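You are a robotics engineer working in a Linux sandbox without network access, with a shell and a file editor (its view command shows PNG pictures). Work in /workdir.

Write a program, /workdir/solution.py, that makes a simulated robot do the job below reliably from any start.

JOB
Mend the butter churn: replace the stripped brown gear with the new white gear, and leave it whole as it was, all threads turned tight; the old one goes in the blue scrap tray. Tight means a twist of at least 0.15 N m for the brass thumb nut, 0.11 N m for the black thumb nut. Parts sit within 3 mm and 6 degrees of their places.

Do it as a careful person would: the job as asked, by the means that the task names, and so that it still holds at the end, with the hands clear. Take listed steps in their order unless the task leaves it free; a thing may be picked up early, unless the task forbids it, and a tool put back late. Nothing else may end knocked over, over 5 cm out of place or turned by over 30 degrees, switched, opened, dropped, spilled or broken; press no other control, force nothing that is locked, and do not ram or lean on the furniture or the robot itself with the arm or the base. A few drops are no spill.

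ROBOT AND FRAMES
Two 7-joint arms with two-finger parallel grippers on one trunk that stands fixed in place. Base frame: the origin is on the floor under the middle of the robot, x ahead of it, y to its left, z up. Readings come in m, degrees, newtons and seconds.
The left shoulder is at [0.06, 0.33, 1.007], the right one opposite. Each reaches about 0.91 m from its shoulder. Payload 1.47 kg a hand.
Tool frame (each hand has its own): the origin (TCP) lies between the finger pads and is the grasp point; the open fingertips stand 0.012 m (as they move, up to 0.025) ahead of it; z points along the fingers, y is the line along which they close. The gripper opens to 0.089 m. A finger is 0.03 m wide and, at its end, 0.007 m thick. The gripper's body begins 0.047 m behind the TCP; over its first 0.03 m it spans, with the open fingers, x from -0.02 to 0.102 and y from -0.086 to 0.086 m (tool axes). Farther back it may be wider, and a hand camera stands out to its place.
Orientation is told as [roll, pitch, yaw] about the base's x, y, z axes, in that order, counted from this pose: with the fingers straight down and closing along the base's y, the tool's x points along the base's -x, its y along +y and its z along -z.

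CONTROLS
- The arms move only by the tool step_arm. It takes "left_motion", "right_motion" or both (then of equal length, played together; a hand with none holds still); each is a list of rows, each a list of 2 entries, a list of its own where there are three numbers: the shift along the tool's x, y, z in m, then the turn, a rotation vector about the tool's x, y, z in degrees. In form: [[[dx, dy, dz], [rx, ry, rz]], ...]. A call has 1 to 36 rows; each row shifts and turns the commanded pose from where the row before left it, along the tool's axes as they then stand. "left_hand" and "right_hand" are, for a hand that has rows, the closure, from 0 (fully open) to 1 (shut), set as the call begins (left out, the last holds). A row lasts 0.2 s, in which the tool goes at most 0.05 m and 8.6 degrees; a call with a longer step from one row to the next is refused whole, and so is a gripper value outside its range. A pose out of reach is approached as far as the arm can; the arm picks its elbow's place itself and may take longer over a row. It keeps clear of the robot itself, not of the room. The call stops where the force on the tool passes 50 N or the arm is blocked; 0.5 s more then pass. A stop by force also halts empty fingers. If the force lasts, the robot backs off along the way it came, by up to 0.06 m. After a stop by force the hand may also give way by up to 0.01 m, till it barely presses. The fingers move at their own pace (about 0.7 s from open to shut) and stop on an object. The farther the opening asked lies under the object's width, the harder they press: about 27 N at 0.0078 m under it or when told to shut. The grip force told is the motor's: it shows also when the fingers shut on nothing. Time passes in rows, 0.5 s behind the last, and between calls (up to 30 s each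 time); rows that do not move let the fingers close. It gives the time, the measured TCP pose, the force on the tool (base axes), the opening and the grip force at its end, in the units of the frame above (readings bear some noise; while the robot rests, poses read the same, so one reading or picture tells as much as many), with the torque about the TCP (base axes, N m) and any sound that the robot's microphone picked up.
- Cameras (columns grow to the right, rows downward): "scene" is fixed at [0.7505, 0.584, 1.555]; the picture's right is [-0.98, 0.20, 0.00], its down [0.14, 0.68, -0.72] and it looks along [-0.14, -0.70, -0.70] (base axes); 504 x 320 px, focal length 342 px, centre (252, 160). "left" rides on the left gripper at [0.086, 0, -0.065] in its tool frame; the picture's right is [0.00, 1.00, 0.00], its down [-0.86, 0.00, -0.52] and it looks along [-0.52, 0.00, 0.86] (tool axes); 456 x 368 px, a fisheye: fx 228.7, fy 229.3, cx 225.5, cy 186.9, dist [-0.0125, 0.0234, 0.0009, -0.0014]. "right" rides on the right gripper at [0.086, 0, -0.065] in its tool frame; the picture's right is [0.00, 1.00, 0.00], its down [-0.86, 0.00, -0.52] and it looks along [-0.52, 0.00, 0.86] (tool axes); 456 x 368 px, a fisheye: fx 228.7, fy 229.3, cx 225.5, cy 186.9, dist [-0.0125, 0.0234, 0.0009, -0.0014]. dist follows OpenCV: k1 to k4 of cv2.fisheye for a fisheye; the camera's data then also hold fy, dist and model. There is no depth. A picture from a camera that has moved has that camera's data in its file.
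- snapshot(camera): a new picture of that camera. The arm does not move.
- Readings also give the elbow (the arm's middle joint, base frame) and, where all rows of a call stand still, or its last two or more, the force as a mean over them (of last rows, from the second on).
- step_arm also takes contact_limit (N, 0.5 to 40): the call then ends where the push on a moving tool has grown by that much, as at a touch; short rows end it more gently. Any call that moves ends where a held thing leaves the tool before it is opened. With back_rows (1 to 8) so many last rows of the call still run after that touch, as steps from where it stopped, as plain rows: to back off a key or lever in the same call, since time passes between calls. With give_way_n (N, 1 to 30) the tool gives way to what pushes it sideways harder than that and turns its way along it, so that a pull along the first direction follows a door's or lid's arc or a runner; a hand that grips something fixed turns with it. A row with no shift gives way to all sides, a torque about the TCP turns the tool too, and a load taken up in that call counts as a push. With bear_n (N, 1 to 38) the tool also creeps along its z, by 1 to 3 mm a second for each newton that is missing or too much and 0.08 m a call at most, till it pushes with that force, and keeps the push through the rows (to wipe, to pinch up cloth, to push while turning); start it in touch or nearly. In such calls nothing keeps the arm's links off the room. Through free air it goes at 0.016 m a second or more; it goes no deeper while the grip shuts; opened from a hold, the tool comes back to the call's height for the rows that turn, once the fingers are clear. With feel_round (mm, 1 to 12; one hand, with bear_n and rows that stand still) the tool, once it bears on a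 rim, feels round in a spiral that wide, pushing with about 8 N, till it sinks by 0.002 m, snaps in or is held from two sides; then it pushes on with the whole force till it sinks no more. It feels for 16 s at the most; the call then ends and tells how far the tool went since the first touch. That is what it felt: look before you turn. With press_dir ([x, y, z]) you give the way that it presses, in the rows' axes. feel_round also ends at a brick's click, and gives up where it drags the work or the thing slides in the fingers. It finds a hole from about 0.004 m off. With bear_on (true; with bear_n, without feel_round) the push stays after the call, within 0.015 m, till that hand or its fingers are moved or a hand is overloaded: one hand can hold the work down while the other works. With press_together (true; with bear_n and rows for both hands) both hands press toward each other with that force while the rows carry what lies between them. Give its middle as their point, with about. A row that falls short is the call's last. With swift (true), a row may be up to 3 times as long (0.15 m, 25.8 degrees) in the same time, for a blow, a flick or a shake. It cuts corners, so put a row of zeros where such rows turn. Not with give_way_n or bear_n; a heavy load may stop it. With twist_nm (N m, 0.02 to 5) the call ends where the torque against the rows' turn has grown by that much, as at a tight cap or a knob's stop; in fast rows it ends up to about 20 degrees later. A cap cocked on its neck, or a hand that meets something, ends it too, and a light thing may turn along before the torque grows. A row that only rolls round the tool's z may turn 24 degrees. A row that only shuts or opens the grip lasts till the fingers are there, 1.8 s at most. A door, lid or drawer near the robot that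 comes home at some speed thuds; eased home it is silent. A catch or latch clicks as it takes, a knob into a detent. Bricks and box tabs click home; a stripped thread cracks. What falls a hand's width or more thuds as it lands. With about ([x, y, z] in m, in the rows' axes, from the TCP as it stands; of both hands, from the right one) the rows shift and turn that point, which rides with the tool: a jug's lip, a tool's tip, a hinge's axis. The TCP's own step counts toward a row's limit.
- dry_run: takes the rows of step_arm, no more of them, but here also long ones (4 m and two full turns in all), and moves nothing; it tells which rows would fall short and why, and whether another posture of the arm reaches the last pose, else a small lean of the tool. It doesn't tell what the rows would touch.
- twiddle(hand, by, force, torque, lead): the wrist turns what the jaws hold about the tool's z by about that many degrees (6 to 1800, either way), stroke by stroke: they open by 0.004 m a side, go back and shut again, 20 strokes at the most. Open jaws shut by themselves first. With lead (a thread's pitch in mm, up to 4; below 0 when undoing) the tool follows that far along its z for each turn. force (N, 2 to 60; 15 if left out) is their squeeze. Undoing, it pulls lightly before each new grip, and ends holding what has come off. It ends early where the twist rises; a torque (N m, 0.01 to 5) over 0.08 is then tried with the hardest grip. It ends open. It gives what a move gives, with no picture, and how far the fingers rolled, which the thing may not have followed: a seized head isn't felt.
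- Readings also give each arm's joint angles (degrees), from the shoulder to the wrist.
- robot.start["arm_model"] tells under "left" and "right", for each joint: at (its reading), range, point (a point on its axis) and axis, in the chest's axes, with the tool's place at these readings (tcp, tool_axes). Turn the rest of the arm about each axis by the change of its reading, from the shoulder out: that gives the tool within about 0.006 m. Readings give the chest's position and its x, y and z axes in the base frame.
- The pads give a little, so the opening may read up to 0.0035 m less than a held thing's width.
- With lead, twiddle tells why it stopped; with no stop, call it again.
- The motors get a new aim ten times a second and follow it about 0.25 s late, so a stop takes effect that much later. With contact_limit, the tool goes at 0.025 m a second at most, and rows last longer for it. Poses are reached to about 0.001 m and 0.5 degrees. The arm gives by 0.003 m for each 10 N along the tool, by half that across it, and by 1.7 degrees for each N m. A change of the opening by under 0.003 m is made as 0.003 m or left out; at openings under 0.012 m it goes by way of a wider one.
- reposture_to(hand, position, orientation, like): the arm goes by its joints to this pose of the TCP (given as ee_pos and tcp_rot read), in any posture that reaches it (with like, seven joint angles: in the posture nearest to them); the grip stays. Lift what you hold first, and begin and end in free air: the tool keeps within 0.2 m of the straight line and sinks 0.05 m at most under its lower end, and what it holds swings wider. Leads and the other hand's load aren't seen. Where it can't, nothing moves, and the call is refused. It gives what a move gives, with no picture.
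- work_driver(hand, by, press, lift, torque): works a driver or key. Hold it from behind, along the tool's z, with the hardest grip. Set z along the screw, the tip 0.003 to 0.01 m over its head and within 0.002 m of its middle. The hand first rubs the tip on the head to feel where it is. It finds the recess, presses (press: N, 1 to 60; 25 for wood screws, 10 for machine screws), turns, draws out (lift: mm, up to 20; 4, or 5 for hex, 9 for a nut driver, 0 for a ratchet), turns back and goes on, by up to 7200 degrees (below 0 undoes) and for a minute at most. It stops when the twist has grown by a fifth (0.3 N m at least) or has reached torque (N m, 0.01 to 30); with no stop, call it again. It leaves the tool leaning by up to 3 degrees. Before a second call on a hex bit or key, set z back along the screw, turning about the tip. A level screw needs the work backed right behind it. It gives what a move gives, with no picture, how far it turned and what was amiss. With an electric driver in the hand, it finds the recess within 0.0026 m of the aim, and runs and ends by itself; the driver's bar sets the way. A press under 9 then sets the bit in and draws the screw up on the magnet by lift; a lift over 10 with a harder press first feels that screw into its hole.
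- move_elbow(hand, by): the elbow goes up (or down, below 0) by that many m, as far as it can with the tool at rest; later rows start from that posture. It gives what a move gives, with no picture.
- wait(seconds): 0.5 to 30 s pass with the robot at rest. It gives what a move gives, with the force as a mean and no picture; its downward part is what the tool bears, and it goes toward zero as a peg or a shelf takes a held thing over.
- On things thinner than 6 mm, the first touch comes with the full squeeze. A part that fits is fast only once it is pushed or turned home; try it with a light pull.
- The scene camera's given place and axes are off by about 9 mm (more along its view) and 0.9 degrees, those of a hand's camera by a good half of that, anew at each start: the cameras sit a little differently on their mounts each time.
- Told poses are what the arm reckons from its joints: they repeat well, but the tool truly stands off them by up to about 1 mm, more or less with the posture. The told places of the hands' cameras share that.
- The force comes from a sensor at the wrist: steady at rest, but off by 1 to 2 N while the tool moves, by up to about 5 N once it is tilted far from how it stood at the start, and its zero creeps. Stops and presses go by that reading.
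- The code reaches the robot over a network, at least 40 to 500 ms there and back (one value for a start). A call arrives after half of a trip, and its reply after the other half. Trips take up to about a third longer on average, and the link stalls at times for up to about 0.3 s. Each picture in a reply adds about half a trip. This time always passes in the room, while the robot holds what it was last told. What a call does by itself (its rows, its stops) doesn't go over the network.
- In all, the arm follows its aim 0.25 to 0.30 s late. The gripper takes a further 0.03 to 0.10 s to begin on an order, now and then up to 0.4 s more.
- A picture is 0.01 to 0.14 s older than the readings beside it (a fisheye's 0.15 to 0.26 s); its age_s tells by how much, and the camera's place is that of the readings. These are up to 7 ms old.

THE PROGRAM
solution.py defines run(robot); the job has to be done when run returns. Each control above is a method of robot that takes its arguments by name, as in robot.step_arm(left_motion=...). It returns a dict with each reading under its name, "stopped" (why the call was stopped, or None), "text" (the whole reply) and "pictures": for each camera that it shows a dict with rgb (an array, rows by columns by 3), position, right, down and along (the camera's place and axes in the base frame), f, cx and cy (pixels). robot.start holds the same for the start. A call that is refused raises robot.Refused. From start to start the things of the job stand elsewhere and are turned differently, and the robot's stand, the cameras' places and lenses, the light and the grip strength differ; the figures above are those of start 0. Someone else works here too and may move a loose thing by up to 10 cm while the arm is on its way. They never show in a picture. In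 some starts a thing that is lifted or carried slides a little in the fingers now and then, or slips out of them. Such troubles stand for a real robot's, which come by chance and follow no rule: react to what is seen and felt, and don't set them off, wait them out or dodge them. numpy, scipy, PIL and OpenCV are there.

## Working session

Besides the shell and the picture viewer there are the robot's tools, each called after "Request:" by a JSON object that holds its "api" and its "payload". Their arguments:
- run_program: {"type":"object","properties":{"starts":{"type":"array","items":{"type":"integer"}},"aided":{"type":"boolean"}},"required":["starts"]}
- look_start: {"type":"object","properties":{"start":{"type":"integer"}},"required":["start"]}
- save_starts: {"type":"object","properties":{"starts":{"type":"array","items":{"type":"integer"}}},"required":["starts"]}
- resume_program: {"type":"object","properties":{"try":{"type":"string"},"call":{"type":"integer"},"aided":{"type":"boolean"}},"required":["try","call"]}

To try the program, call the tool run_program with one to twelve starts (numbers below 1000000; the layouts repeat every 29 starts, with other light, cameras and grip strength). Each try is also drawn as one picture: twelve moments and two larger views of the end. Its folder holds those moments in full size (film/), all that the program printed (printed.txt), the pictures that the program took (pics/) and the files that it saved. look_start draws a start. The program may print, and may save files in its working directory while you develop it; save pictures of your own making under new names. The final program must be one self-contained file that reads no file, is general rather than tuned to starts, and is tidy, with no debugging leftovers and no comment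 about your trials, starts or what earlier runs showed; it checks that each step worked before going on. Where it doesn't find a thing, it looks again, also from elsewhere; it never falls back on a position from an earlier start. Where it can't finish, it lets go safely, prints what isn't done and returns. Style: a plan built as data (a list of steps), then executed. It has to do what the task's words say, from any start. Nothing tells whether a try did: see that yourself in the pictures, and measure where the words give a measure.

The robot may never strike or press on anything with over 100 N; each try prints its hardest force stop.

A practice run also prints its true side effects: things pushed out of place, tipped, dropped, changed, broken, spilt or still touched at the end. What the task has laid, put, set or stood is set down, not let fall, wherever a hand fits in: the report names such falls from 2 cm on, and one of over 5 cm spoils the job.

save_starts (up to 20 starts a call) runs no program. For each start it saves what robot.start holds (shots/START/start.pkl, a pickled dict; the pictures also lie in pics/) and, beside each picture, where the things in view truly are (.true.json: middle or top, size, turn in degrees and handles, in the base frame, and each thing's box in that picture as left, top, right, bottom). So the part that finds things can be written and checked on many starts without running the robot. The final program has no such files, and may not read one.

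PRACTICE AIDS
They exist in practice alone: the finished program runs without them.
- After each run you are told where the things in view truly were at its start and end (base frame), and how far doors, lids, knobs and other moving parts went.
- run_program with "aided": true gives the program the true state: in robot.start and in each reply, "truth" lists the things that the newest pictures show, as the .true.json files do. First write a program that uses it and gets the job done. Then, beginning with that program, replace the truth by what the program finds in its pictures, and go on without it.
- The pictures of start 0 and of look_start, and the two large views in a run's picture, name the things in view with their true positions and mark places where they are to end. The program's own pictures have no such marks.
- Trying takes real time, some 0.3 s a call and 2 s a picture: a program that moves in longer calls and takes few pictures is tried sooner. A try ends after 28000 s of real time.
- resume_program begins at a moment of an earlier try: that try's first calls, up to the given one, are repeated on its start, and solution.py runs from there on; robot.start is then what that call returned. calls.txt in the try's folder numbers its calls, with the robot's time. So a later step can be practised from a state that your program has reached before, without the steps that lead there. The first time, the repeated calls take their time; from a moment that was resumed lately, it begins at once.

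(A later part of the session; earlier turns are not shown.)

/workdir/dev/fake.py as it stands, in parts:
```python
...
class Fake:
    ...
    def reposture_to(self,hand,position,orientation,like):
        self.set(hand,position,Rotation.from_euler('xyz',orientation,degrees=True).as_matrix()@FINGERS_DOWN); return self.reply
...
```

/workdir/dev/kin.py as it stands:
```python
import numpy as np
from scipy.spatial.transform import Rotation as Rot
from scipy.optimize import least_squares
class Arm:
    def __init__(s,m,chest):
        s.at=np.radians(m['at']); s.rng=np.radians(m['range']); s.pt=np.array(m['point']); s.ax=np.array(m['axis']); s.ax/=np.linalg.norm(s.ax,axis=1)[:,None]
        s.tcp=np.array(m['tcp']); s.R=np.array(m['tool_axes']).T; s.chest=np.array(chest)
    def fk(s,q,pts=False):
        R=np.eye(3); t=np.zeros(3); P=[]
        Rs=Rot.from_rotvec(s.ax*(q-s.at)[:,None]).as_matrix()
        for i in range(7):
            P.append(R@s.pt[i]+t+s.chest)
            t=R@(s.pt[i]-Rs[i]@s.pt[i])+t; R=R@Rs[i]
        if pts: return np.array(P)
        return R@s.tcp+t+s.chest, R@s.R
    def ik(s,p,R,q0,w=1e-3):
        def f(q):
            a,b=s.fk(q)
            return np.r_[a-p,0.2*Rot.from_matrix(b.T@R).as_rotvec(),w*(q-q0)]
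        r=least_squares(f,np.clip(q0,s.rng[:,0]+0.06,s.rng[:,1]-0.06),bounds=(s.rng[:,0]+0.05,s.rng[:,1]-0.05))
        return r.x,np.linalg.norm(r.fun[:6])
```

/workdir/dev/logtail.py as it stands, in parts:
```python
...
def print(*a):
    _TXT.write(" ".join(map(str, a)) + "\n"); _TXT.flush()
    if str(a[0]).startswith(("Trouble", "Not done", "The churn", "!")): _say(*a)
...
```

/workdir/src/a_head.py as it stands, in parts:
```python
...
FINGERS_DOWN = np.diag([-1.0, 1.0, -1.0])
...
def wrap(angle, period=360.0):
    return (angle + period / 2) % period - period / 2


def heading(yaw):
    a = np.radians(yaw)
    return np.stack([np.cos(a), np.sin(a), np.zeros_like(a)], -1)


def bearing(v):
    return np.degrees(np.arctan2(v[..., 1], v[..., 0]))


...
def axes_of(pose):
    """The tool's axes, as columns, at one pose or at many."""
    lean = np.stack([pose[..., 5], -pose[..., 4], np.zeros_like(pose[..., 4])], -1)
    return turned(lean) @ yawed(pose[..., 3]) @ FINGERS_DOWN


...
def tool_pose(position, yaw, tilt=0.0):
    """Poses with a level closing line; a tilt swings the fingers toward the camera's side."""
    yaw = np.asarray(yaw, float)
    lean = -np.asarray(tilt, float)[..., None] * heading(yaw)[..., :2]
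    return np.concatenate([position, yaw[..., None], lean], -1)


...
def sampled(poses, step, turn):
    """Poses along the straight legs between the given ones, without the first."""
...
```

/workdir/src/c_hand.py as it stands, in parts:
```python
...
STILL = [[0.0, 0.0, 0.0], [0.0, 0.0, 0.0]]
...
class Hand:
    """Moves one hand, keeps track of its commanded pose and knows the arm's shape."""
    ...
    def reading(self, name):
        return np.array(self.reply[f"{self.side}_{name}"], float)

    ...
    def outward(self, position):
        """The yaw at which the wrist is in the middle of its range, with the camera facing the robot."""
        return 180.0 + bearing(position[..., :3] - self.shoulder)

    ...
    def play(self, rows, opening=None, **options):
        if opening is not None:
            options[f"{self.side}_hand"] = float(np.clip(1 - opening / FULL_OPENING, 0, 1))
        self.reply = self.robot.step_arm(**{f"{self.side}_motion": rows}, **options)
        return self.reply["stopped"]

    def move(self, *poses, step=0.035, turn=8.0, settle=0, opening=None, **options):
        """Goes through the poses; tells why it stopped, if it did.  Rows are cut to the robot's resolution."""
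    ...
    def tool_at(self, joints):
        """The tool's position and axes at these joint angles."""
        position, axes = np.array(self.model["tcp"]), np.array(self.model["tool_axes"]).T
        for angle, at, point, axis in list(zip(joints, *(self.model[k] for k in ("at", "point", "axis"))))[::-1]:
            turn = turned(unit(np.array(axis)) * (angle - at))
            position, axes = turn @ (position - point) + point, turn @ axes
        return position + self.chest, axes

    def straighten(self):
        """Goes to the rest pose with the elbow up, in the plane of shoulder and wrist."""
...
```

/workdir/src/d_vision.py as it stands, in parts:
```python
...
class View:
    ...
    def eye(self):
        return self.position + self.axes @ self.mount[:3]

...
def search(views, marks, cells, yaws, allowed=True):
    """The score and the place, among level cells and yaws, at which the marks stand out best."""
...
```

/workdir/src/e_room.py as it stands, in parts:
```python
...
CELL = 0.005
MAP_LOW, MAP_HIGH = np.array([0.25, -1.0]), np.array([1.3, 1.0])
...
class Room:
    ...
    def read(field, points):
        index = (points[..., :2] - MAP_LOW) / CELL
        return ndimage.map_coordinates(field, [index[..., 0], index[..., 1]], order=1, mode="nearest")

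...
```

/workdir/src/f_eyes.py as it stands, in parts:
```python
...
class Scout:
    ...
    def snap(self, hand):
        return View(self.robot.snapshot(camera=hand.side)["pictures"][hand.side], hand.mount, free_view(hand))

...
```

View /workdir/runs/045_start93/film.png

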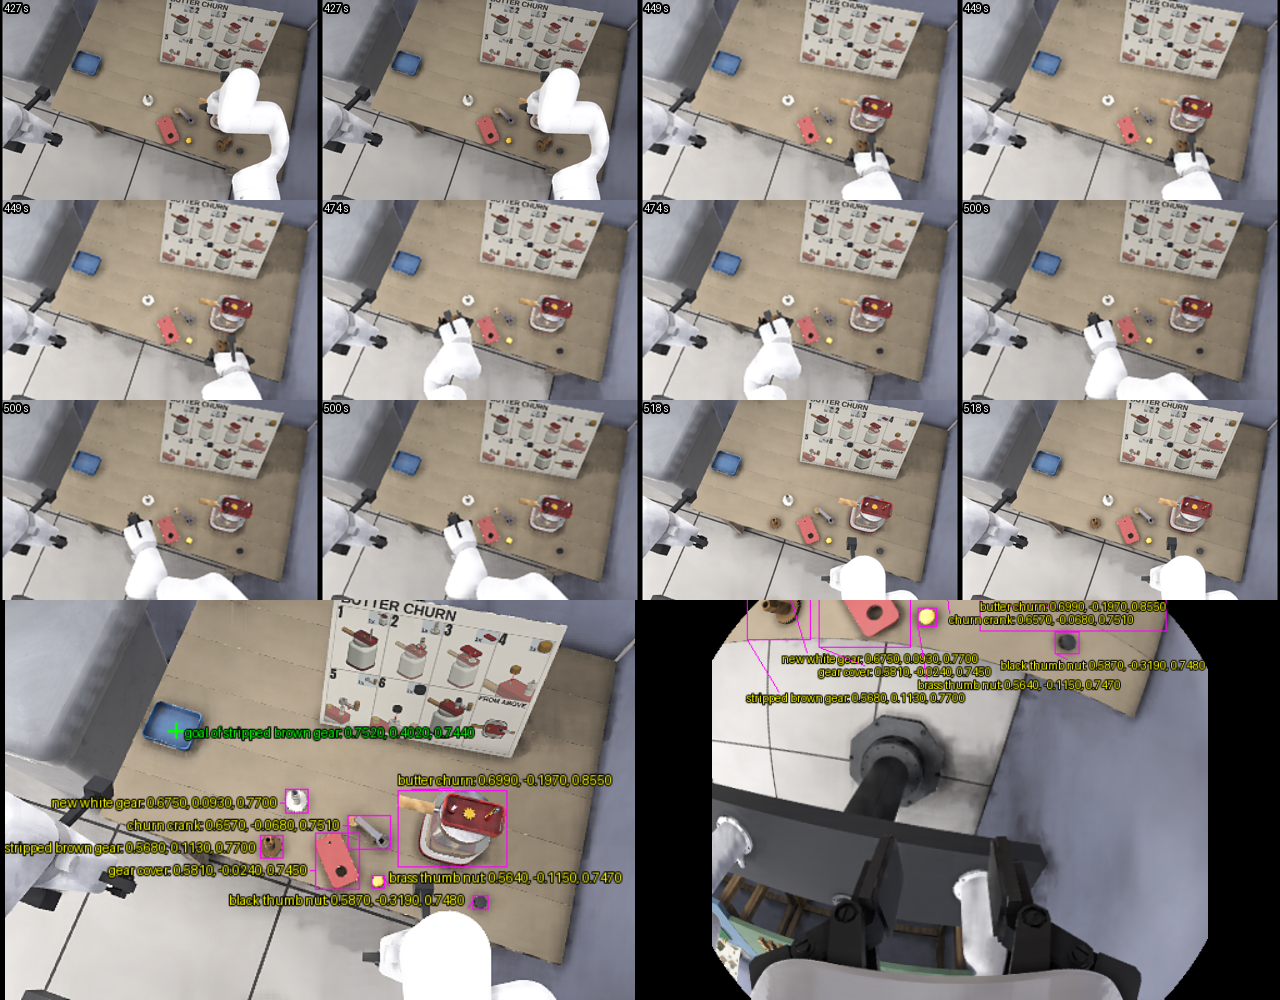

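```bash
cd /workdir && grep -l "blocked" runs/*/trace.txt | tr '\n' ' '; cat > /tmp/a.py <<'EOF'
exec(open('/workdir/dev/env.py').read())
W={}
for d in sorted(glob.glob('/workdir/runs/0[23]*')):
    if not os.path.exists(d+'/ckpt.pkl'): continue
    c=pickle.load(open(d+'/ckpt.pkl','rb'))
    if 3 in c and c[3][1]['room'].get('wall') is not None:
        s=int(d.split('start')[-1]); W.setdefault(s%29,[]).append(round(float(c[3][1]['room']['wall']),3))
print(sorted(W.items(),key=lambda kv:-np.mean(kv[1])))
d=pickle.load(open('/workdir/runs/038_start93/log.pkl','rb')); m=d['start']['arm_model']['right']
for k in m: print(k,np.array(m[k]))
EOF
python3 /tmp/a.py
```

```text
runs/029_start62/trace.txt runs/033_start73/trace.txt runs/042_start93/trace.txt runs/045_start93/trace.txt [(6, [-0.49, -0.495, -0.495]), (24, [-0.495, -0.495]), (20, [-0.495]), (1, [-0.495, -0.5]), (4, [-0.495, -0.505, -0.495]), (8, [-0.5]), (10, [-0.5]), (23, [-0.54, -0.55]), (15, [-0.54, -0.55, -0.55]), (9, [-0.55]), (18, [-0.55]), (17, [-0.555, -0.555, -0.55]), (19, [-0.595]), (25, [-0.595]), (26, [-0.6, -0.595]), (7, [-0.595, -0.6, -0.595, -0.6, -0.6]), (11, [-0.6]), (3, [-0.585, -0.62, -0.605, -0.595]), (22, [-0.605, -0.605]), (14, [-0.635, -0.65]), (12, [-0.645]), (0, [-0.65, -0.65, -0.64, -0.65, -0.65]), (28, [-0.65]), (5, [-0.655, -0.635, -0.655, -0.66]), (27, [-0.685]), (13, [-0.695]), (16, [-0.705, -0.695]), (21, [-0.7, -0.715]), (2, [-0.705, -0.7, -0.735, -0.695])]
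at [-54.05 -47.09  37.57 122.06  26.79  97.57 157.34]
range [[-175.  175.]
 [-116.  118.]
 [-175.  175.]
 [  -3.  181.]
 [-175.  175.]
 [ -95.  178.]
 [-175.  175.]]
point [[ 0.06   -0.33    0.    ]
 [ 0.06   -0.33    0.    ]
 [-0.066  -0.1563  0.1995]
 [-0.0234 -0.1604  0.23  ]
 [ 0.2951 -0.2554  0.3433]
 [ 0.2951 -0.2554  0.3433]
 [ 0.3651 -0.2846  0.2462]]
axis [[ 0.      0.      1.    ]
 [ 0.8096  0.587   0.    ]
 [-0.4299  0.5929  0.6809]
 [ 0.3979  0.8014 -0.4466]
 [ 0.915  -0.3817  0.1305]
 [ 0.3849  0.923   0.0004]
 [-0.001   0.0008 -1.    ]]
slides [False False False False False False False]
tcp [ 0.365  -0.2845  0.0964]
tool_axes [[-1.     -0.0004  0.001 ]
 [-0.0004  1.      0.0008]
 [-0.001   0.0008 -1.    ]]
```

```bash
cd /workdir && grep -B4 "blocked" runs/029_start62/trace.txt | sed -E 's/ +/ /g' | cut -c1-220 | head -8; cat > /tmp/a.py <<'EOF'
exec(open('/workdir/dev/env.py').read())
for d in sorted(glob.glob('/workdir/runs/03[138]*')):
    if not os.path.exists(d+'/ckpt.pkl'): continue
    c=pickle.load(open(d+'/ckpt.pkl','rb'))
    if 3 in c and c[3][1]['room'].get('wall') is not None:
        r=c[3][1]['room']; inl=r['inland']>0
        s=int(d.split('start')[-1])
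        if r['wall']>-0.56: print(s,s%29,round(r['wall'],3),[round(MAP_LOW[1]+CELL*np.argmax(inl[int((x-MAP_LOW[0])/CELL)]),3) for x in (0.56,0.6,0.7,0.8,0.9,1.0,1.1)], [round(MAP_LOW[0]+CELL*np.argmax(inl[:,int((y-MAP_LOW[1])/CELL)]),3) for y in (-0.45,-0.2,0,0.2,0.4)])
EOF
python3 /tmp/a.py; ls runs/045_start93/film
```

```text
#242 t579 r pick>seize>grip 1r {'right_hand': 1.0} p[ 0.7434 -0.3843 0.769 ] r[ -0.1 0. 169.9] F[0.1 0.2 0.1] T[-0.04 0. -0.01] w0.0235 j3 -7.5 
#243 t580 r pick>centre>grip 1r {'right_hand': 0.5945945945945945} p[ 0.7434 -0.3842 0.769 ] r[ -0.1 0. 169.9] F[0. 0.4 0.1] T[-0.05 0. -0.01] w0.0359 j3 -7.5 
#244 t582 r pick>centre>roll 4r {} p[ 0.7448 -0.3794 0.7726] r[ 0.3 -0.2 -99.6] F[ 0.1 -0.1 0. ] T[ 0. 0. -0.01] w0.0359 j3 9.0 
#245 t583 r centre>seize>grip 1r {'right_hand': 1.0} p[ 0.745 -0.3787 0.7733] r[ 0.3 0. -99.7] F[ 0. 0.2 -0.1] T[-0.02 -0.04 0. ] w0.0235 j3 9.0 
#246 t584 r install>pick>move 3r {} p[ 0.7418 -0.3745 0.7742] r[ -0.4 0.2 -99.4] F[ 0. 0.3 -0.1] T[-0.04 -0.01 -0.01] w0.0235 j3 9.3 stopped in row 3 (right hand): the arm was blocked (forearm on somethi
Trouble at 'screw on the brass nut': the right hand was stopped: stopped in row 3 (right hand): the arm was blocked (forearm on something outside); the commanded pose is now the measured one
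--
#255 t600 r pick>seize>grip 1r {'right_hand': 1.0} p[ 0.7397 -0.3868 0.7687] r[ -0.1 -0.1 160.1] F[-0.1 0.5 0.1] T[-0.04 -0.01 -0.01] w0.0235 j3 -7.7 
66 8 -0.5 [np.float64(-0.5), np.float64(-0.5), np.float64(-0.495), np.float64(-0.495), np.float64(-0.495), np.float64(-0.49), np.float64(-0.49)] [np.float64(0.525), np.float64(0.525), np.float64(0.52), np.float64(0.52), np.float64(0.52)]
67 9 -0.55 [np.float64(-1.0), np.float64(-0.55), np.float64(-0.545), np.float64(-0.55), np.float64(-0.55), np.float64(-0.55), np.float64(-0.55)] [np.float64(0.57), np.float64(0.57), np.float64(0.57), np.float64(0.575), np.float64(0.575)]
68 10 -0.5 [np.float64(-0.5), np.float64(-0.5), np.float64(-0.5), np.float64(-0.5), np.float64(-0.5), np.float64(-0.495), np.float64(-0.5)] [np.float64(0.525), np.float64(0.525), np.float64(0.525), np.float64(0.525), np.float64(0.525)]
73 15 -0.55 [np.float64(-0.55), np.float64(-0.55), np.float64(-0.55), np.float64(-0.55), np.float64(-0.545), np.float64(-0.545), np.float64(-0.54)] [np.float64(0.525), np.float64(0.52), np.float64(0.525), np.float64(0.525), np.float64(0.525)]
76 18 -0.55 [np.float64(-0.545), np.float64(-0.55), np.float64(-0.545), np.float64(-0.545), np.float64(-0.545), np.float64(-0.545), np.float64(-0.545)] [np.float64(0.52), np.float64(0.52), np.float64(0.52), np.float64(0.52), np.float64(0.525)]
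78 20 -0.495 [np.float64(-1.0), np.float64(-0.495), np.float64(-0.495), np.float64(-0.495), np.float64(-0.495), np.float64(-0.49), np.float64(-0.49)] [np.float64(0.57), np.float64(0.57), np.float64(0.57), np.float64(0.57), np.float64(0.575)]
81 23 -0.55 [np.float64(-0.545), np.float64(-0.55), np.float64(-0.55), np.float64(-0.545), np.float64(-0.545), np.float64(-0.545), np.float64(-0.545)] [np.float64(0.525), np.float64(0.52), np.float64(0.52), np.float64(0.52), np.float64(0.525)]
82 24 -0.495 [np.float64(-1.0), np.float64(-0.49), np.float64(-0.49), np.float64(-0.49), np.float64(-0.49), np.float64(-0.495), np.float64(-0.495)] [np.float64(0.565), np.float64(0.57), np.float64(0.57), np.float64(0.575), np.float64(0.575)]
88 1 -0.5 [np.float64(-1.0), np.float64(-0.5), np.float64(-0.5), np.float64(-0.5), np.float64(-0.495), np.float64(-0.495), np.float64(-0.495)] [np.float64(0.575), np.float64(0.57), np.float64(0.57), np.float64(0.57), np.float64(0.57)]
91 4 -0.495 [np.float64(-0.495), np.float64(-0.495), np.float64(-0.495), np.float64(-0.495), np.float64(-0.495), np.float64(-0.495), np.float64(-0.495)] [np.float64(0.52), np.float64(0.52), np.float64(0.52), np.float64(0.52), np.float64(0.52)]
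93 6 -0.495 [np.float64(-0.49), np.float64(-0.49), np.float64(-0.49), np.float64(-0.49), np.float64(-0.49), np.float64(-0.49), np.float64(-0.495)] [np.float64(0.52), np.float64(0.52), np.float64(0.52), np.float64(0.525), np.float64(0.525)]
00_427s.png
01_427s.png
02_449s.png
03_449s.png
04_449s.png
05_474s.png
06_474s.png
07_500s.png
08_500s.png
09_500s.png
10_518s.png
11_518s.png
```

```bash
cd /workdir && cat > /tmp/a.py <<'EOF'
exec(open('/workdir/dev/env.py').read())
exec(open('/workdir/dev/kin.py').read())
d=pickle.load(open('/workdir/runs/038_start93/log.pkl','rb')); arm=Arm(d['start']['arm_model']['right'],d['start']['chest position'])
def solve(p,r,j3,elbow=None):
    R=Rotation.from_euler('xyz',r,degrees=True).as_matrix()@FINGERS_DOWN
    best=None
    for j1 in (-60,0,60):
      for j2 in (-20,20):
        for j6 in (-30,70):
            def f(q):
                a,b=arm.fk(q); return np.r_[a-p,0.2*Rotation.from_matrix(b.T@R).as_rotvec(),q[2]-np.radians(j3),1e-4*q[4], (arm.fk(q,True)[3]-elbow)*0.2 if elbow is not None else []]
            s=least_squares(f,np.radians([j1,j2,j3,70,0,j6,wrap(180-r[2])]))
            if s.x[3]>0 and (best is None or s.cost<best.cost): best=s
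    return best.x,best.cost
cases=[('62',-0.495,(0.745,-0.3787,0.7733),(0.3,0,-99.7),9,None),('73',-0.55,(0.5676,-0.3941,0.7857),(0.8,45.8,171.6),30.2,None),
('c',-0.495,(0.5594,-0.244,0.8518),(4.4,39.4,-157.2),57.1,(0.168,-0.3692,1.282)),('c2',-0.495,(0.5442,-0.2446,0.8379),(1.8,35.1,-158.5),66.1,(0.174,-0.379,1.278)),('d',-0.495,(0.4284,-0.1612,1.0335),(0,0,-165.5),-32.5,(0.0639,-0.383,1.3)),
('e',-0.495,(0.422,-0.1645,1.0365),(0.9,-0.8,-165.7),-25.8,(0.056,-0.3748,1.3011)),('f',-0.495,(0.5939,-0.022,0.8166),(10.7,57.7,-137.4),52.5,None),('g',-0.495,(0.5027,-0.1613,0.9562),(-7,-4.2,117.8),105.7,None),
('rest',-0.495,(0.39,-0.28,1.127),(0,0,180),0,None),('surv',-0.495,(0.57,-0.33,1.147),(0,30,180),0,None)]
for n,wall,p,r,j3,e in cases:
    q,c=solve(np.array(p),r,j3,e); P=arm.fk(q,True)
    R=np.eye(3)
    for i in range(3): R=R@Rotation.from_rotvec(arm.ax[i]*(q[i]-arm.at[i])).as_matrix()
    h=-R@arm.ax[3]
    print(n,f'{c:.0e}',np.degrees(q).round(),'elbow',P[3],'wrist',P[4],'outer',h.round(2),'to wall: e %.3f w %.3f'%(P[3][1]-wall,P[4][1]-wall))
EOF
python3 /tmp/a.py
```

```text
62 1e-10 [ -9.  57.   9.  63.  -9.  60. -80.] elbow [ 0.3321 -0.3661  1.1219] wrist [ 0.6678 -0.3783  1.0197] outer [-0.08 -0.99 -0.13] to wall: e 0.129 w 0.117
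73 6e-10 [-31.  32.  30. 147.  20. -45. -23.] elbow [ 0.2394 -0.4082  1.2311] wrist [ 0.3497 -0.3279  0.9075] outer [-0.09 -0.96 -0.27] to wall: e 0.142 w 0.222
c 1e-08 [-42.  16.  57. 149.  27. -19. -41.] elbow [ 0.1681 -0.3687  1.2815] wrist [ 0.3502 -0.2576  1.0026] outer [ 0.23 -0.95 -0.23] to wall: e 0.126 w 0.237
c2 2e-08 [-46.  19.  66. 144.  61. -17. -72.] elbow [ 0.1741 -0.3782  1.2775] wrist [ 0.3662 -0.2289  1.0243] outer [ 0.31 -0.9  -0.29] to wall: e 0.117 w 0.266
d 1e-08 [ 62. -17. -33. 121. -10.  74.  18.] elbow [ 0.0637 -0.3823  1.2999] wrist [ 0.3646 -0.2025  1.2803] outer [ 0.5  -0.85 -0.16] to wall: e 0.113 w 0.292
e 7e-10 [ 54. -17. -26. 121.  -8.  76.  17.] elbow [ 0.0558 -0.3748  1.3011] wrist [ 0.3598 -0.1998  1.2846] outer [ 0.49 -0.86 -0.13] to wall: e 0.120 w 0.295
f 7e-10 [-11.  55.  52. 128.  21. -53. -58.] elbow [ 0.3214 -0.3385  1.1489] wrist [ 0.3608 -0.0886  0.9054] outer [ 0.33 -0.68 -0.65] to wall: e 0.156 w 0.406
g 1e-10 [-84.  12. 106. 124.  -8.  53.  89.] elbow [ 0.1151 -0.3703  1.2966] wrist [ 0.4166 -0.2241  1.1914] outer [ 0.37 -0.91 -0.2 ] to wall: e 0.125 w 0.271
rest 1e-18 [  9. -27.   0. 116.  -0.  91.   9.] elbow [-0.0229 -0.3423  1.2926] wrist [ 0.3149 -0.2913  1.3738] outer [ 0.15 -0.99  0.  ] to wall: e 0.153 w 0.204
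surv 4e-16 [ -0. -16.  -0. 115.   0.  50.  -0.] elbow [ 0.0303 -0.3298  1.3031] wrist [ 0.3809 -0.3299  1.3228] outer [-0. -1.  0.] to wall: e 0.165 w 0.165
```

```bash
cd /workdir && python3 - <<'EOF'
import cv2,numpy as np
ims=[cv2.imread('/workdir/runs/045_start93/film/'+n) for n in ('00_427s.png','07_500s.png')]+[cv2.imread('/workdir/start0/pics/000_scene.png'),cv2.imread('/workdir/runs/042_start93/film/05_272s.png')]
print([i.shape for i in ims])
h=min(i.shape[0] for i in ims); w=min(i.shape[1] for i in ims)
ims=[cv2.resize(i,(756,480)) for i in ims]
cv2.imwrite('/tmp/m.png',np.vstack([np.hstack(ims[:2]),np.hstack(ims[2:])]))
EOF
```

```text
[(400, 640, 3), (400, 640, 3), (320, 504, 3), (400, 640, 3)]
```

View /tmp/m.png

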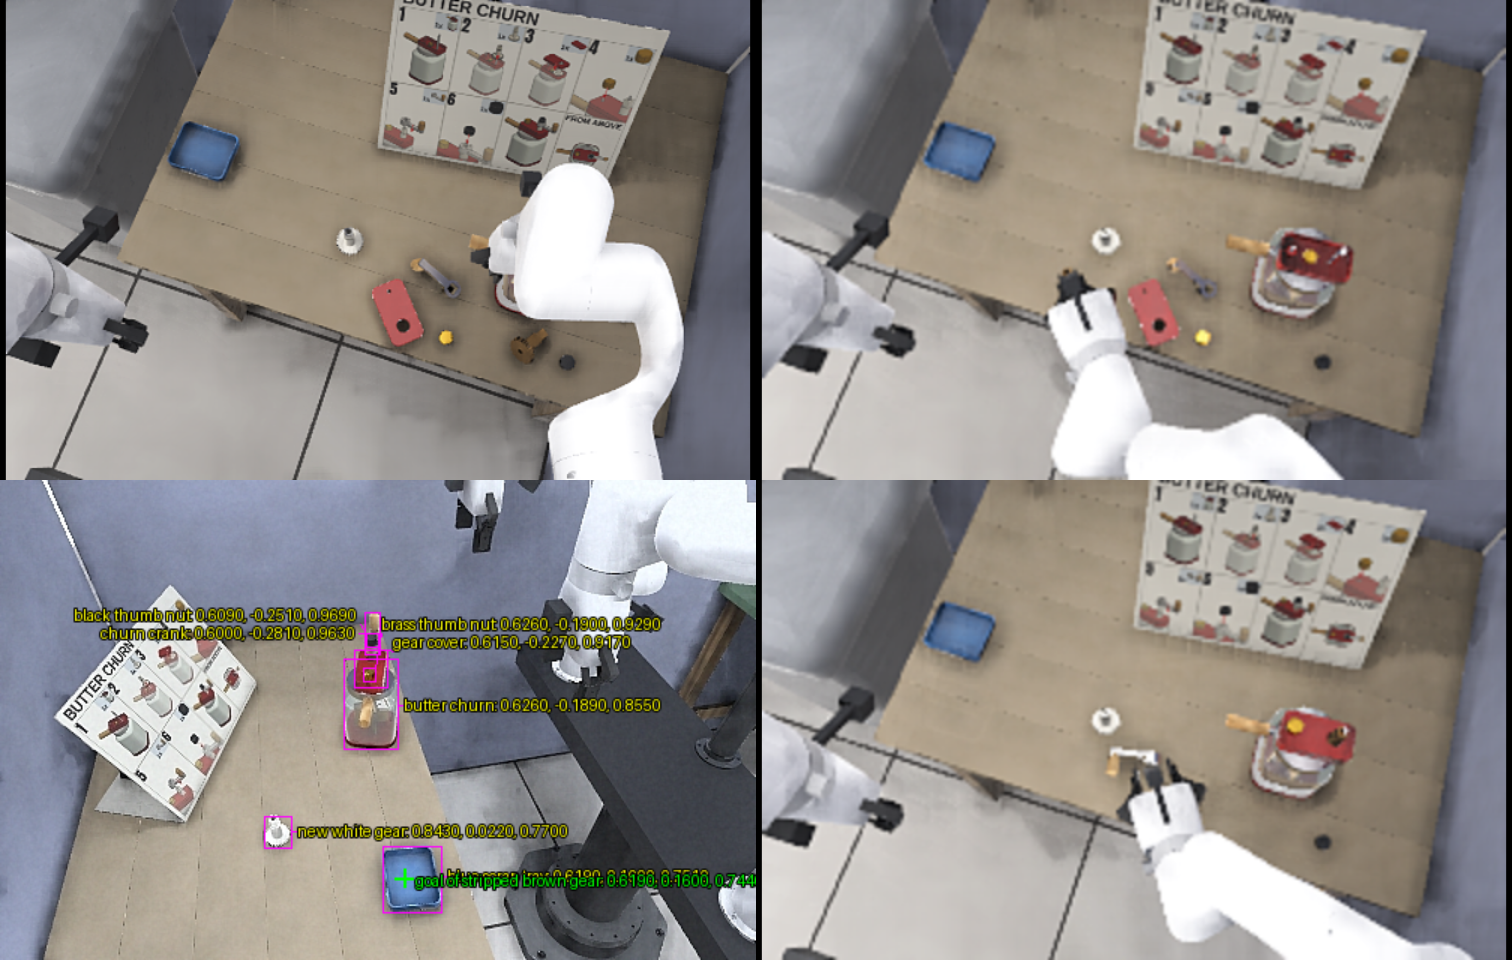

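```bash
cd /workdir && cat > dev/elbows.py <<'EOF'
exec(open('/workdir/dev/env.py').read())
exec(open('/workdir/dev/kin.py').read())
import re
from multiprocessing import Pool
def one(d):
    L=pickle.load(open(d+'/log.pkl','rb')); arm=Arm(L['start']['arm_model']['right'],L['start']['chest position'])
    wall=pickle.load(open(d+'/ckpt.pkl','rb'))[3][1]['room']['wall']
    q=np.radians([9,-27,0,116,0,91,9.]); out=[]
    for l in open(d+'/trace.txt'):
        m=re.match(r'#(\d+) t\d+ r (\S+) .* p\[([^]]*)\] r\[([^]]*)\].* j3 (\S+)',l)
        if not m or not re.search('move$|roll$',m[2]): continue
        p,r,j3=np.array(m[3].split(),float),np.array(m[4].split(),float),float(m[5])
        R=Rotation.from_euler('xyz',r,degrees=True).as_matrix()@FINGERS_DOWN
        def f(x):
            a,b=arm.fk(x); return np.r_[a-p,0.2*Rotation.from_matrix(b.T@R).as_rotvec(),x[2]-np.radians(j3)]
        q0=q.copy(); q0[0]-=np.radians(j3)-q0[2]; q0[2]=np.radians(j3); q0[4]=0; q0[6]=np.radians(wrap(r[2]-180-bearing(p-[0.06,-0.33,0])))*-1
        s=least_squares(f,q0,method='lm')
        if s.cost>1e-6: continue
        q=s.x; P=arm.fk(q,True); Rr=np.eye(3)
        for i in range(3): Rr=Rr@Rotation.from_rotvec(arm.ax[i]*(q[i]-arm.at[i])).as_matrix()
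        h=-Rr@arm.ax[3]
        out.append((P[3][1]+0.085*h[1]-0.045,m[1],m[2],p,j3,np.degrees(q[5])))
    out.sort(key=lambda o:o[0])
    return f"{d[-11:]} wall {wall:.3f} "+' | '.join(f"{o[0]:.3f} #{o[1]} {o[2].split('>')[0]} {o[3][:2].round(2)} j3 {o[4]:.0f} j6 {o[5]:.0f}" for o in out[:2])+f" maxj3 {max(abs(o[4]) for o in out):.0f} minj6 {min(o[5] for o in out):.0f}"
if __name__=='__main__':
    with Pool(4) as P:
        for r in P.map(one,sorted(glob.glob('/workdir/runs/'+sys.argv[1]))): print(r)
EOF
nproc; time python3 dev/elbows.py '03[13]_*'
```

```text
2
031_start66 wall -0.500 -0.469 #331 locate [ 0.64 -0.36] j3 1 j6 54 | -0.469 #362 locate [ 0.64 -0.36] j3 0 j6 54 maxj3 38 minj6 37
031_start67 wall -0.550 -0.495 #77 put [ 0.63 -0.4 ] j3 4 j6 41 | -0.493 #76 put [ 0.63 -0.4 ] j3 4 j6 44 maxj3 35 minj6 32
031_start68 wall -0.500 -0.477 #75 put [ 0.64 -0.33] j3 8 j6 43 | -0.477 #74 put [ 0.64 -0.33] j3 8 j6 46 maxj3 38 minj6 36
031_start69 wall -0.600 -0.505 #213 pick [ 0.63 -0.46] j3 -1 j6 42 | -0.502 #215 install [ 0.62 -0.46] j3 -1 j6 45 maxj3 46 minj6 36
031_start70 wall -0.645 -0.550 #229 pick [ 0.58 -0.52] j3 13 j6 41 | -0.546 #231 install [ 0.58 -0.52] j3 14 j6 44 maxj3 30 minj6 40
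031_start71 wall -0.695 -0.488 #215 pick [ 0.72 -0.42] j3 -2 j6 54 | -0.488 #217 install [ 0.72 -0.42] j3 -2 j6 57 maxj3 38 minj6 31
033_start73 wall -0.550 -0.536 #261 pick [ 0.58 -0.4 ] j3 25 j6 39 | -0.535 #278 put [ 0.57 -0.39] j3 30 j6 -45 maxj3 47 minj6 -48
033_start76 wall -0.550 -0.508 #75 put [ 0.67 -0.4 ] j3 9 j6 48 | -0.506 #74 put [ 0.67 -0.4 ] j3 10 j6 51 maxj3 34 minj6 38
033_start77 wall -0.595 -0.619 #406 overview [ 0.57 -0.33] j3 125 j6 104 | -0.611 #425 clear_hands [ 0.39 -0.28] j3 149 j6 151 maxj3 156 minj6 -283
033_start78 wall -0.495 -0.470 #175 go [ 0.39 -0.28] j3 0 j6 91 | -0.469 #85 put [ 0.75 -0.34] j3 3 j6 59 maxj3 37 minj6 43
033_start79 wall -0.715 -0.543 #209 pick [ 0.61 -0.6 ] j3 -5 j6 47 | -0.543 #163 put [ 0.61 -0.6 ] j3 -5 j6 46 maxj3 35 minj6 25
033_start80 wall -0.605 -0.483 #247 locate [ 0.58 -0.36] j3 10 j6 47 | -0.480 #164 put [ 0.73 -0.39] j3 -0 j6 68 maxj3 42 minj6 36
033_start81 wall -0.550 -0.514 #235 pick [ 0.58 -0.37] j3 19 j6 38 | -0.510 #237 install [ 0.58 -0.37] j3 20 j6 41 maxj3 39 minj6 36
033_start82 wall -0.495 -0.499 #171 go [ 0.39 -0.28] j3 -10 j6 91 | -0.479 #319 locate [ 0.63 -0.3 ] j3 -10 j6 123 maxj3 41 minj6 44
033_start83 wall -0.595 -0.520 #243 pick [ 0.58 -0.43] j3 13 j6 38 | -0.516 #339 pick [ 0.59 -0.36] j3 22 j6 39 maxj3 35 minj6 37
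033_start84 wall -0.595 -0.529 #339 pick [ 0.69 -0.43] j3 14 j6 51 | -0.527 #341 install [ 0.69 -0.43] j3 14 j6 54 maxj3 36 minj6 25
033_start85 wall -0.685 -0.551 #230 pick [ 0.6  -0.47] j3 19 j6 41 | -0.547 #232 install [ 0.6  -0.47] j3 20 j6 44 maxj3 37 minj6 17
033_start86 wall -0.650 -0.511 #228 pick [ 0.58 -0.4 ] j3 13 j6 37 | -0.507 #230 install [ 0.58 -0.4 ] j3 14 j6 40 maxj3 36 minj6 16
real	0m14.866s
user	0m26.741s
sys	0m0.420s
```

```bash
cd /workdir && cat > /tmp/exp.py <<'EOF'
import pickle
def run(robot):
    h = Hand(robot, "right"); h.straighten(); log = []
    rng = np.random.default_rng(1)
    for k in range(26):
        b = rng.uniform(0, 50); r = rng.uniform(0.36, 0.62); z = rng.uniform(1.04, 1.18) if b < 35 else rng.uniform(0.95, 1.15)
        p = np.r_[h.shoulder[:2] + r * heading(b)[:2], z]
        if p[0] > 0.7: p[0] = 0.7
        goal = tool_pose(p, h.outward(p) + rng.uniform(-130, 130) * (k % 2), rng.choice([0, 0, 0, 20, 35]) * (1 - k % 2))
        q0, a = h.reading("joint angles"), h.aim
        s = h.move(goal, settle=1)
        log.append((q0, a, goal, h.reading("joint angles"), h.reading("elbow"), s))
        if k % 6 == 5:
            def miss(j):
                position, axes = h.tool_at(j)
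                return np.r_[position - h.aim[:3], 0.2 * Rotation.from_matrix(axes.T @ axes_of(h.aim)).as_rotvec(), 1e-3 * j[2]]
            j = least_squares(miss, h.reading("joint angles")).x
            t = h.reply["time"]; before = h.pose
            h.reply = robot.reposture_to(hand="right", position=h.reading("ee_pos").tolist(), orientation=h.reading("tcp_rot").tolist(), like=j.tolist())
            print(log[-1][3], j.round(1), h.reading("joint angles"), round(h.reply["time"] - t, 1), (h.pose - before).round(4))
    pickle.dump((log, {k: v for k, v in robot.start.items() if k != "pictures"}), open("exp.pkl", "wb"))
EOF
python3 dev/build.py src/a_head.py src/b_things.py src/c_hand.py /tmp/exp.py
```

```text
489 lines
```

Request:
{"api": "run_program", "payload": {"starts": [2], "aided": true}}

```text
start 2: the program crashed; ended at 54 s after 22 calls; force stops 0; side effects: none; picture: runs/046_start2/film.png
truly, at the start (base frame, m): butter churn middle [0.742, -0.33, 0.855], turned -142.0 degrees; new white gear middle [0.888, -0.11, 0.77], turned -100.0 degrees; gear cover middle [0.711, -0.354, 0.917], turned -142.0 degrees; churn crank middle [0.666, -0.389, 0.963], turned -142.0 degrees; brass thumb nut middle [0.74, -0.331, 0.929], turned -142.0 degrees; black thumb nut middle [0.691, -0.37, 0.969], turned -142.0 degrees; stripped brown gear middle [0.691, -0.37, 0.93], turned -142.0 degrees; churn scrap top [0.644, 0.11, 0.744], turned -56.0 degrees; blue scrap tray middle [0.644, 0.11, 0.751], turned -56.0 degrees
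truly, at the end (base frame, m): butter churn middle [0.742, -0.33, 0.855], turned -142.0 degrees; new white gear middle [0.888, -0.11, 0.77], turned -100.0 degrees; gear cover middle [0.711, -0.354, 0.917], turned -142.0 degrees; churn crank middle [0.666, -0.389, 0.963], turned -142.0 degrees; brass thumb nut middle [0.74, -0.331, 0.929], turned -142.0 degrees; black thumb nut middle [0.691, -0.37, 0.969], turned -142.0 degrees; stripped brown gear middle [0.691, -0.37, 0.93], turned -142.0 degrees; churn scrap top [0.644, 0.11, 0.744], turned -56.0 degrees; blue scrap tray middle [0.644, 0.11, 0.751], turned -56.0 degrees
[20.2  7.8 15.8 83.3  0.2 88.4 -4.3] [34.4  7.7  0.  83.2  2.4 88.5 -5.9] [33.2  7.2 -0.1 83.9  3.7 87.9 -7.8] 1.3 [ 3.4000e-03 -5.4000e-03 -4.0000e-04  5.2780e-01 -3.4930e-01  1.2933e+00]
[ 27.8  18.    8.1  77.7  -2.4  84.4 -77. ] [ 34.2  17.9   0.   77.6   0.   84.5 -78.6] [ 30.9  17.8   4.1  77.7  -1.1  84.4 -77.8] 1.0 [-1.000e-04 -1.000e-04  5.000e-04 -1.001e-01  9.240e-02  3.870e-02]
Traceback (most recent call last):
  File "solution.py", line 487, in run
    h.reply = robot.reposture_to(hand="right", position=h.reading("ee_pos").tolist(), orientation=h.reading("tcp_rot").tolist(), like=j.tolist())
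              ~~~~~~~~~~~~~~~~~~^^^^^^^^^^^^^^^^^^^^^^^^^^^^^^^^^^^^^^^^^^^^^^^^^^^^^^^^^^^^^^^^^^^^^^^^^^^^^^^^^^^^^^^^^^^^^^^^^^^^^^^^^^^^^^^^^
Refused: it found no way there; nothing moved
```

```bash
cd /workdir && python3 - <<'EOF'
s=open('/tmp/exp.py').read()
a=s.index('            h.reply = robot.reposture_to'); b=s.index('    pickle.dump')
s=s[:a]+'''            try:
                h.reply = robot.reposture_to(hand="right", position=h.aim[:3].tolist(), orientation=h.reading("tcp_rot").tolist(), like=j.tolist())
                print(log[-1][3], j.round(1), h.reading("joint angles"), round(h.reply["time"] - t, 1), (h.pose - before).round(4).tolist())
                h.play([STILL]); print("   ", h.reading("joint angles"), (h.pose - before).round(4).tolist())
            except robot.Refused as e: print(log[-1][3], j.round(1), e)
'''+s[b:]
s=s.replace('range(26)','range(42)')
open('/tmp/exp.py','w').write(s)
EOF
python3 dev/build.py src/a_head.py src/b_things.py src/c_hand.py /tmp/exp.py
```

```text
492 lines
```

Request:
{"api": "run_program", "payload": {"starts": [2], "aided": true}}

```text
start 2: the program ran to its end; ended at 115 s after 55 calls; force stops 2, the hardest at 57 N; side effects: none; picture: runs/047_start2/film.png
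truly, at the start (base frame, m): butter churn middle [0.742, -0.33, 0.855], turned -142.0 degrees; new white gear middle [0.888, -0.11, 0.77], turned -100.0 degrees; gear cover middle [0.711, -0.354, 0.917], turned -142.0 degrees; churn crank middle [0.666, -0.389, 0.963], turned -142.0 degrees; brass thumb nut middle [0.74, -0.331, 0.929], turned -142.0 degrees; black thumb nut middle [0.691, -0.37, 0.969], turned -142.0 degrees; stripped brown gear middle [0.691, -0.37, 0.93], turned -142.0 degrees; churn scrap top [0.644, 0.11, 0.744], turned -56.0 degrees; blue scrap tray middle [0.644, 0.11, 0.751], turned -56.0 degrees
truly, at the end (base frame, m): butter churn middle [0.742, -0.33, 0.855], turned -142.0 degrees; new white gear middle [0.888, -0.11, 0.77], turned -100.0 degrees; gear cover middle [0.711, -0.354, 0.917], turned -142.0 degrees; churn crank middle [0.666, -0.389, 0.963], turned -142.0 degrees; brass thumb nut middle [0.74, -0.331, 0.929], turned -142.0 degrees; black thumb nut middle [0.691, -0.37, 0.969], turned -142.0 degrees; stripped brown gear middle [0.691, -0.37, 0.93], turned -142.0 degrees; churn scrap top [0.644, 0.11, 0.744], turned -56.0 degrees; blue scrap tray middle [0.644, 0.11, 0.751], turned -56.0 degrees
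[20.2  7.8 15.8 83.3  0.2 88.4 -4.3] [34.4  7.7  0.  83.2  2.4 88.5 -5.9] [34.   7.2 -1.  83.9  3.8 88.  -7.8] 1.3 [0.0032, -0.0054, -0.0002, 0.5247, -0.4249, 1.2281]
    [34.1  7.2 -1.  83.8  3.7 88.  -7.8] [0.0034, -0.0056, 0.0, 0.5235, -0.3596, 1.1524]
[ 28.2  18.    7.8  77.6  -2.6  84.5 -76.6] [ 34.2  17.9  -0.   77.6  -0.1  84.4 -78.5] [ 32.   17.8   2.8  77.7  -1.1  84.4 -77.6] 1.1 [0.0001, -0.0004, -0.0004, -0.1, -0.0003, -0.0003]
    [ 32.   17.8   2.9  77.8  -1.1  84.4 -77.6] [0.0, -0.0003, -0.0004, -0.1, -0.0003, -0.0003]
[-10.9  60.5  96.5  81.5 -61.5  99.8  36.4] [41.3 19.2 -0.  86.  -0.1 74.6  3.1] it found no way there; nothing moved
[-43.   46.4 109.7 104.8 -40.1  92.7 111.5] [ 37.3  -4.5  -0.  107.7   2.9  78.   76.7] it found no way there; nothing moved
[ 10.2  52.9  91.1  27.6 -72.4 121.9 -56. ] [ 28.2  49.2  -0.   12.3  -0.5 117.5 -71.2] [ 28.1  48.5   2.2  13.7  -2.6 117.  -70.9] 2.8 [-0.0002, 0.0004, 0.0001, 0.0017, -0.0667, -0.2134]
    [ 28.   48.2   2.3  14.2  -2.6 116.8 -70.8] [-0.0001, 0.0004, 0.0001, 0.0014, -0.1654, -0.2294]
[ 26.7  57.6   1.9  -3.9  -2.1 126.5 -46.2] [ 2.650e+01  5.760e+01  0.000e+00 -3.800e+00 -1.000e-01  1.265e+02
 -4.630e+01] [ 22.3  29.    7.7  49.1  -4.  102.5 -44.5] 2.0 [-0.0002, -0.0002, -0.0001, 0.0995, -0.1544, -0.1618]
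    [ 22.3  29.    7.7  49.   -3.9 102.5 -44.5] [0.0, 0.0, 0.0002, 0.0997, -0.1248, -0.0662]
[ 10.   34.8   9.8  50.9  -5.6  95.  -88.3] [ 15.2  34.4   0.   51.   -0.   94.7 -90.8] [ 12.8  34.6   4.5  50.8  -2.6  94.9 -89.6] 1.1 [-0.0002, 0.0002, 0.0005, -0.0999, 0.0959, 0.0279]
    [ 12.8  34.6   4.6  50.8  -2.7  94.9 -89.6] [0.0001, 0.0001, 0.0003, -0.0999, 0.0959, 0.0279]
```

```bash
cd /workdir && cat > /tmp/a.py <<'EOF'
exec(open('/workdir/dev/env.py').read())
exec(open('/workdir/dev/kin.py').read())
log,start=pickle.load(open('runs/047_start2/exp.pkl','rb')); arm=Arm(start['arm_model']['right'],start['chest position'])
def jac(q):
    R=np.eye(3); t=np.zeros(3); P=[]; A=[]
    Rs=Rotation.from_rotvec(arm.ax*(q-arm.at)[:,None]).as_matrix()
    for i in range(7):
        P.append(R@arm.pt[i]+t+arm.chest); A.append(R@arm.ax[i]); t=R@(arm.pt[i]-Rs[i]@arm.pt[i])+t; R=R@Rs[i]
    p=R@arm.tcp+t+arm.chest; P=np.array(P); A=np.array(A)
    return p,R@arm.R,np.vstack([np.cross(A,p-P).T,A.T])
def sim(q0,a,b,W=np.ones(7)):
    q=np.radians(q0)
    for t in sampled([a,b],0.02,4.0):
        for _ in range(2):
            p,R,J=jac(q); e=np.r_[t[:3]-p,Rotation.from_matrix(axes_of(t)@R.T).as_rotvec()]
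            q=q+W*(np.linalg.pinv(J*W)@e)
    return q
for q0,a,b,q1,el,s in log:
    q=sim(q0,a,b); print(q0.round().astype(int),q1.round().astype(int),np.degrees(q).round().astype(int),(arm.fk(q,True)[3]-el).round(3),(s or '')[20:60])
EOF
python3 /tmp/a.py
```

```text
[  8 -26   0 116   0  91   8] [19 29 10 63 -5 88  3] [19 29 10 63 -5 89  2] [ 0.001  0.001 -0.002] 
[19 29 10 63 -5 88  3] [ 14  22  10  66  -4  92 -11] [ 14  22  10  67  -4  91 -11] [-0.    -0.001  0.001] 
[ 14  22  10  66  -4  92 -11] [ 1 18  0 69  0 93  0] [ 1 18  0 69  0 93  0] [-0.001  0.    -0.   ] 
[ 1 18  0 69  0 93  0] [ 10   0   6 102   0  78  25] [ 10   0   5 102   0  78  25] [-0.    -0.001  0.   ] 
[ 10   0   6 102   0  78  25] [ 8 -8  2 96  0 92  0] [ 8 -8  2 96  0 92  0] [ 0.001 -0.     0.   ] 
[ 8 -8  2 96  0 92  0] [20  8 16 83  0 88 -4] [ 37  34  22  50 -12  97  -5] [ 0.071  0.095 -0.068] 
[34  7 -1 84  4 88 -8] [ 24 -11  -9  94  -2  97   2] [ 26 -11 -10  94  -2  97   2] [ 0.    -0.001  0.001] 
[ 24 -11  -9  94  -2  97   2] [  30   21    2   64   -1   95 -108] [  31   21    0   64    0   95 -108] [-0.001  0.002 -0.   ] 
[  30   21    2   64   -1   95 -108] [ 17   4 -16  90   2  86  -1] [ 19   5 -18  89   1  86  -1] [0.001 0.002 0.   ] 
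[ 17   4 -16  90   2  86  -1] [ 34   4   3 104   0  72 -74] [ 38   7   5 102  -1  70 -88] [ 0.011  0.017 -0.005] 
[ 34   4   3 104   0  72 -74] [28  5 -3 81  0 94  0] [29  5 -4 81  0 94  0] [ 0.     0.001 -0.   ] 
[28  5 -3 81  0 94  0] [ 28  18   8  78  -3  84 -77] [ 29  18   7  78  -2  84 -77] [-0.     0.001 -0.   ] 
[ 32  18   3  78  -1  84 -78] [ 15 -45  -4 137  -5  53   4] [ 14 -45  -3 136  -4  53   3] [0.    0.005 0.002] 
[ 15 -45  -4 137  -5  53   4] [ 30  -9  -6 115  -1  75 -37] [ 30  -9  -6 115  -1  75 -37] [-0.    -0.001 -0.   ] 
[ 30  -9  -6 115  -1  75 -37] [ 29   6   7 111  -1  44   1] [ 35   5   1 111   0  44   0] [-0.002  0.001 -0.   ] 
[ 29   6   7 111  -1  44   1] [ -3  53  78  74 -51  91  31] [34 28  8 77 -4 75  7] [-0.094  0.073  0.065] 
[ -3  53  78  74 -51  91  31] [-11  61  97  82 -62 100  37] [-33  42 106 100 -40  93  31] [-0.076 -0.06   0.079] 
[-11  61  97  82 -62 100  37] [-11  60  96  82 -62 100  36] [  9  54  99  53 -63 117 -16] [-0.037  0.085  0.031] 
[-11  60  96  82 -62 100  36] [-38  56 101  74 -59 107  32] [-38  57 101  74 -60 108  32] [ 0.002 -0.001 -0.003] 
[-38  56 101  74 -59 107  32] [-52  58 117 117 -44  92  88] [-49  52 118 119 -44  92  86] [-0.007  0.021  0.023] 
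[-52  58 117 117 -44  92  88] [-52  58 118 118 -44  92  84] [-56  68 134 125 -60  95  47] [-0.005 -0.034 -0.031] ft hand): the force on the tool passed i
[-52  58 118 118 -44  92  84] [-60  54 128 103 -45 111  73] [-61  55 127 103 -44 111  73] [-0.002 -0.001 -0.   ] 
[-60  54 128 103 -45 111  73] [-23  58 103  89 -58 102  36] [-24  58 103  89 -58 102  36] [-0.    -0.001 -0.   ] 
[-23  58 103  89 -58 102  36] [-43  46 110 105 -40  93 112] [-42  45 111 105 -41  93 112] [-0.003  0.007  0.005] 
[-43  46 110 105 -40  93 112] [-45  53 113 110 -45  89  98] [-55  74 123 148 -81  70  53] [ 0.    -0.074 -0.081] ght hand): the force on the tool passed 
[-45  53 113 110 -45  89  98] [-23  57  95  95 -58  91  67] [-23  56  94  94 -56  91  67] [0.    0.002 0.   ] 
[-23  57  95  95 -58  91  67] [-33  53 104  76 -55 110  32] [-33  53 104  75 -55 110  32] [ 0.001 -0.    -0.001] 
[-33  53 104  76 -55 110  32] [-42  52 111 106 -48  96  72] [-42  52 111 106 -48  96  72] [-0.001  0.     0.001] 
[-42  52 111 106 -48  96  72] [-80  74 133 125 -66  99  50] [-80  74 132 126 -66  99  50] [-0.001  0.     0.   ] 
[-80  74 133 125 -66  99  50] [ 10  53  91  28 -72 122 -56] [ 16  52  88  21 -73 124 -63] [-0.01   0.02   0.001] 
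[ 28  48   2  14  -3 117 -71] [ 30  57   2  -4  -2 126 -56] [ 40  69   4 -32  -5 143  -1] [-0.013  0.05  -0.06 ] 
[ 30  57   2  -4  -2 126 -56] [ 30  57   2  -3  -2 126 -53] [ 16  83  16 -52 -30 146  84] [ 0.045 -0.039 -0.13 ] 
[ 30  57   2  -3  -2 126 -53] [ 30  57   2  -3  -2 126 -52] [ 30  90   6 -58  -9 128  -3] [ 0.015  0.014 -0.167] 
[ 30  57   2  -3  -2 126 -52] [ 28  57   2  -4  -2 126 -42] [  8  62   5  -4  -5 122  53] [ 0.037 -0.085 -0.023] 
[ 28  57   2  -4  -2 126 -42] [ 28  57   2  -4  -2 126 -41] [  47   97    2 -100   -7  148   -4] [-0.05   0.079 -0.203] 
[ 28  57   2  -4  -2 126 -41] [ 27  58   2  -4  -2 126 -46] [  12   70    0  -20    0  131 -123] [ 0.042 -0.065 -0.06 ] 
[ 22  29   8  49  -4 102 -44] [28 15  4 75 -1 91  1] [28 14  4 75 -1 91  1] [-0.001 -0.     0.001] 
[28 15  4 75 -1 91  1] [ 30  -5  10  95   1  91 -52] [ 34 -11  11  99   2  92 -69] [-0.026 -0.014  0.   ] 
[ 30  -5  10  95   1  91 -52] [ 16  -7   3 110   0  56   0] [ 16  -6   2 110   0  56   0] [0.002 0.    0.   ] 
[ 16  -7   3 110   0  56   0] [ 6  6 -5 75  1 99 55] [ 6  7 -6 74  1 99 55] [0.001 0.001 0.   ] 
[ 6  6 -5 75  1 99 55] [ 24   0  13 113   0  67   0] [ 25   0  13 113   0  67   0] [ 0.  0. -0.] 
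[ 24   0  13 113   0  67   0] [ 10  35  10  51  -6  95 -88] [ 10  34   9  51  -5  95 -88] [-0.002  0.     0.001] 
```

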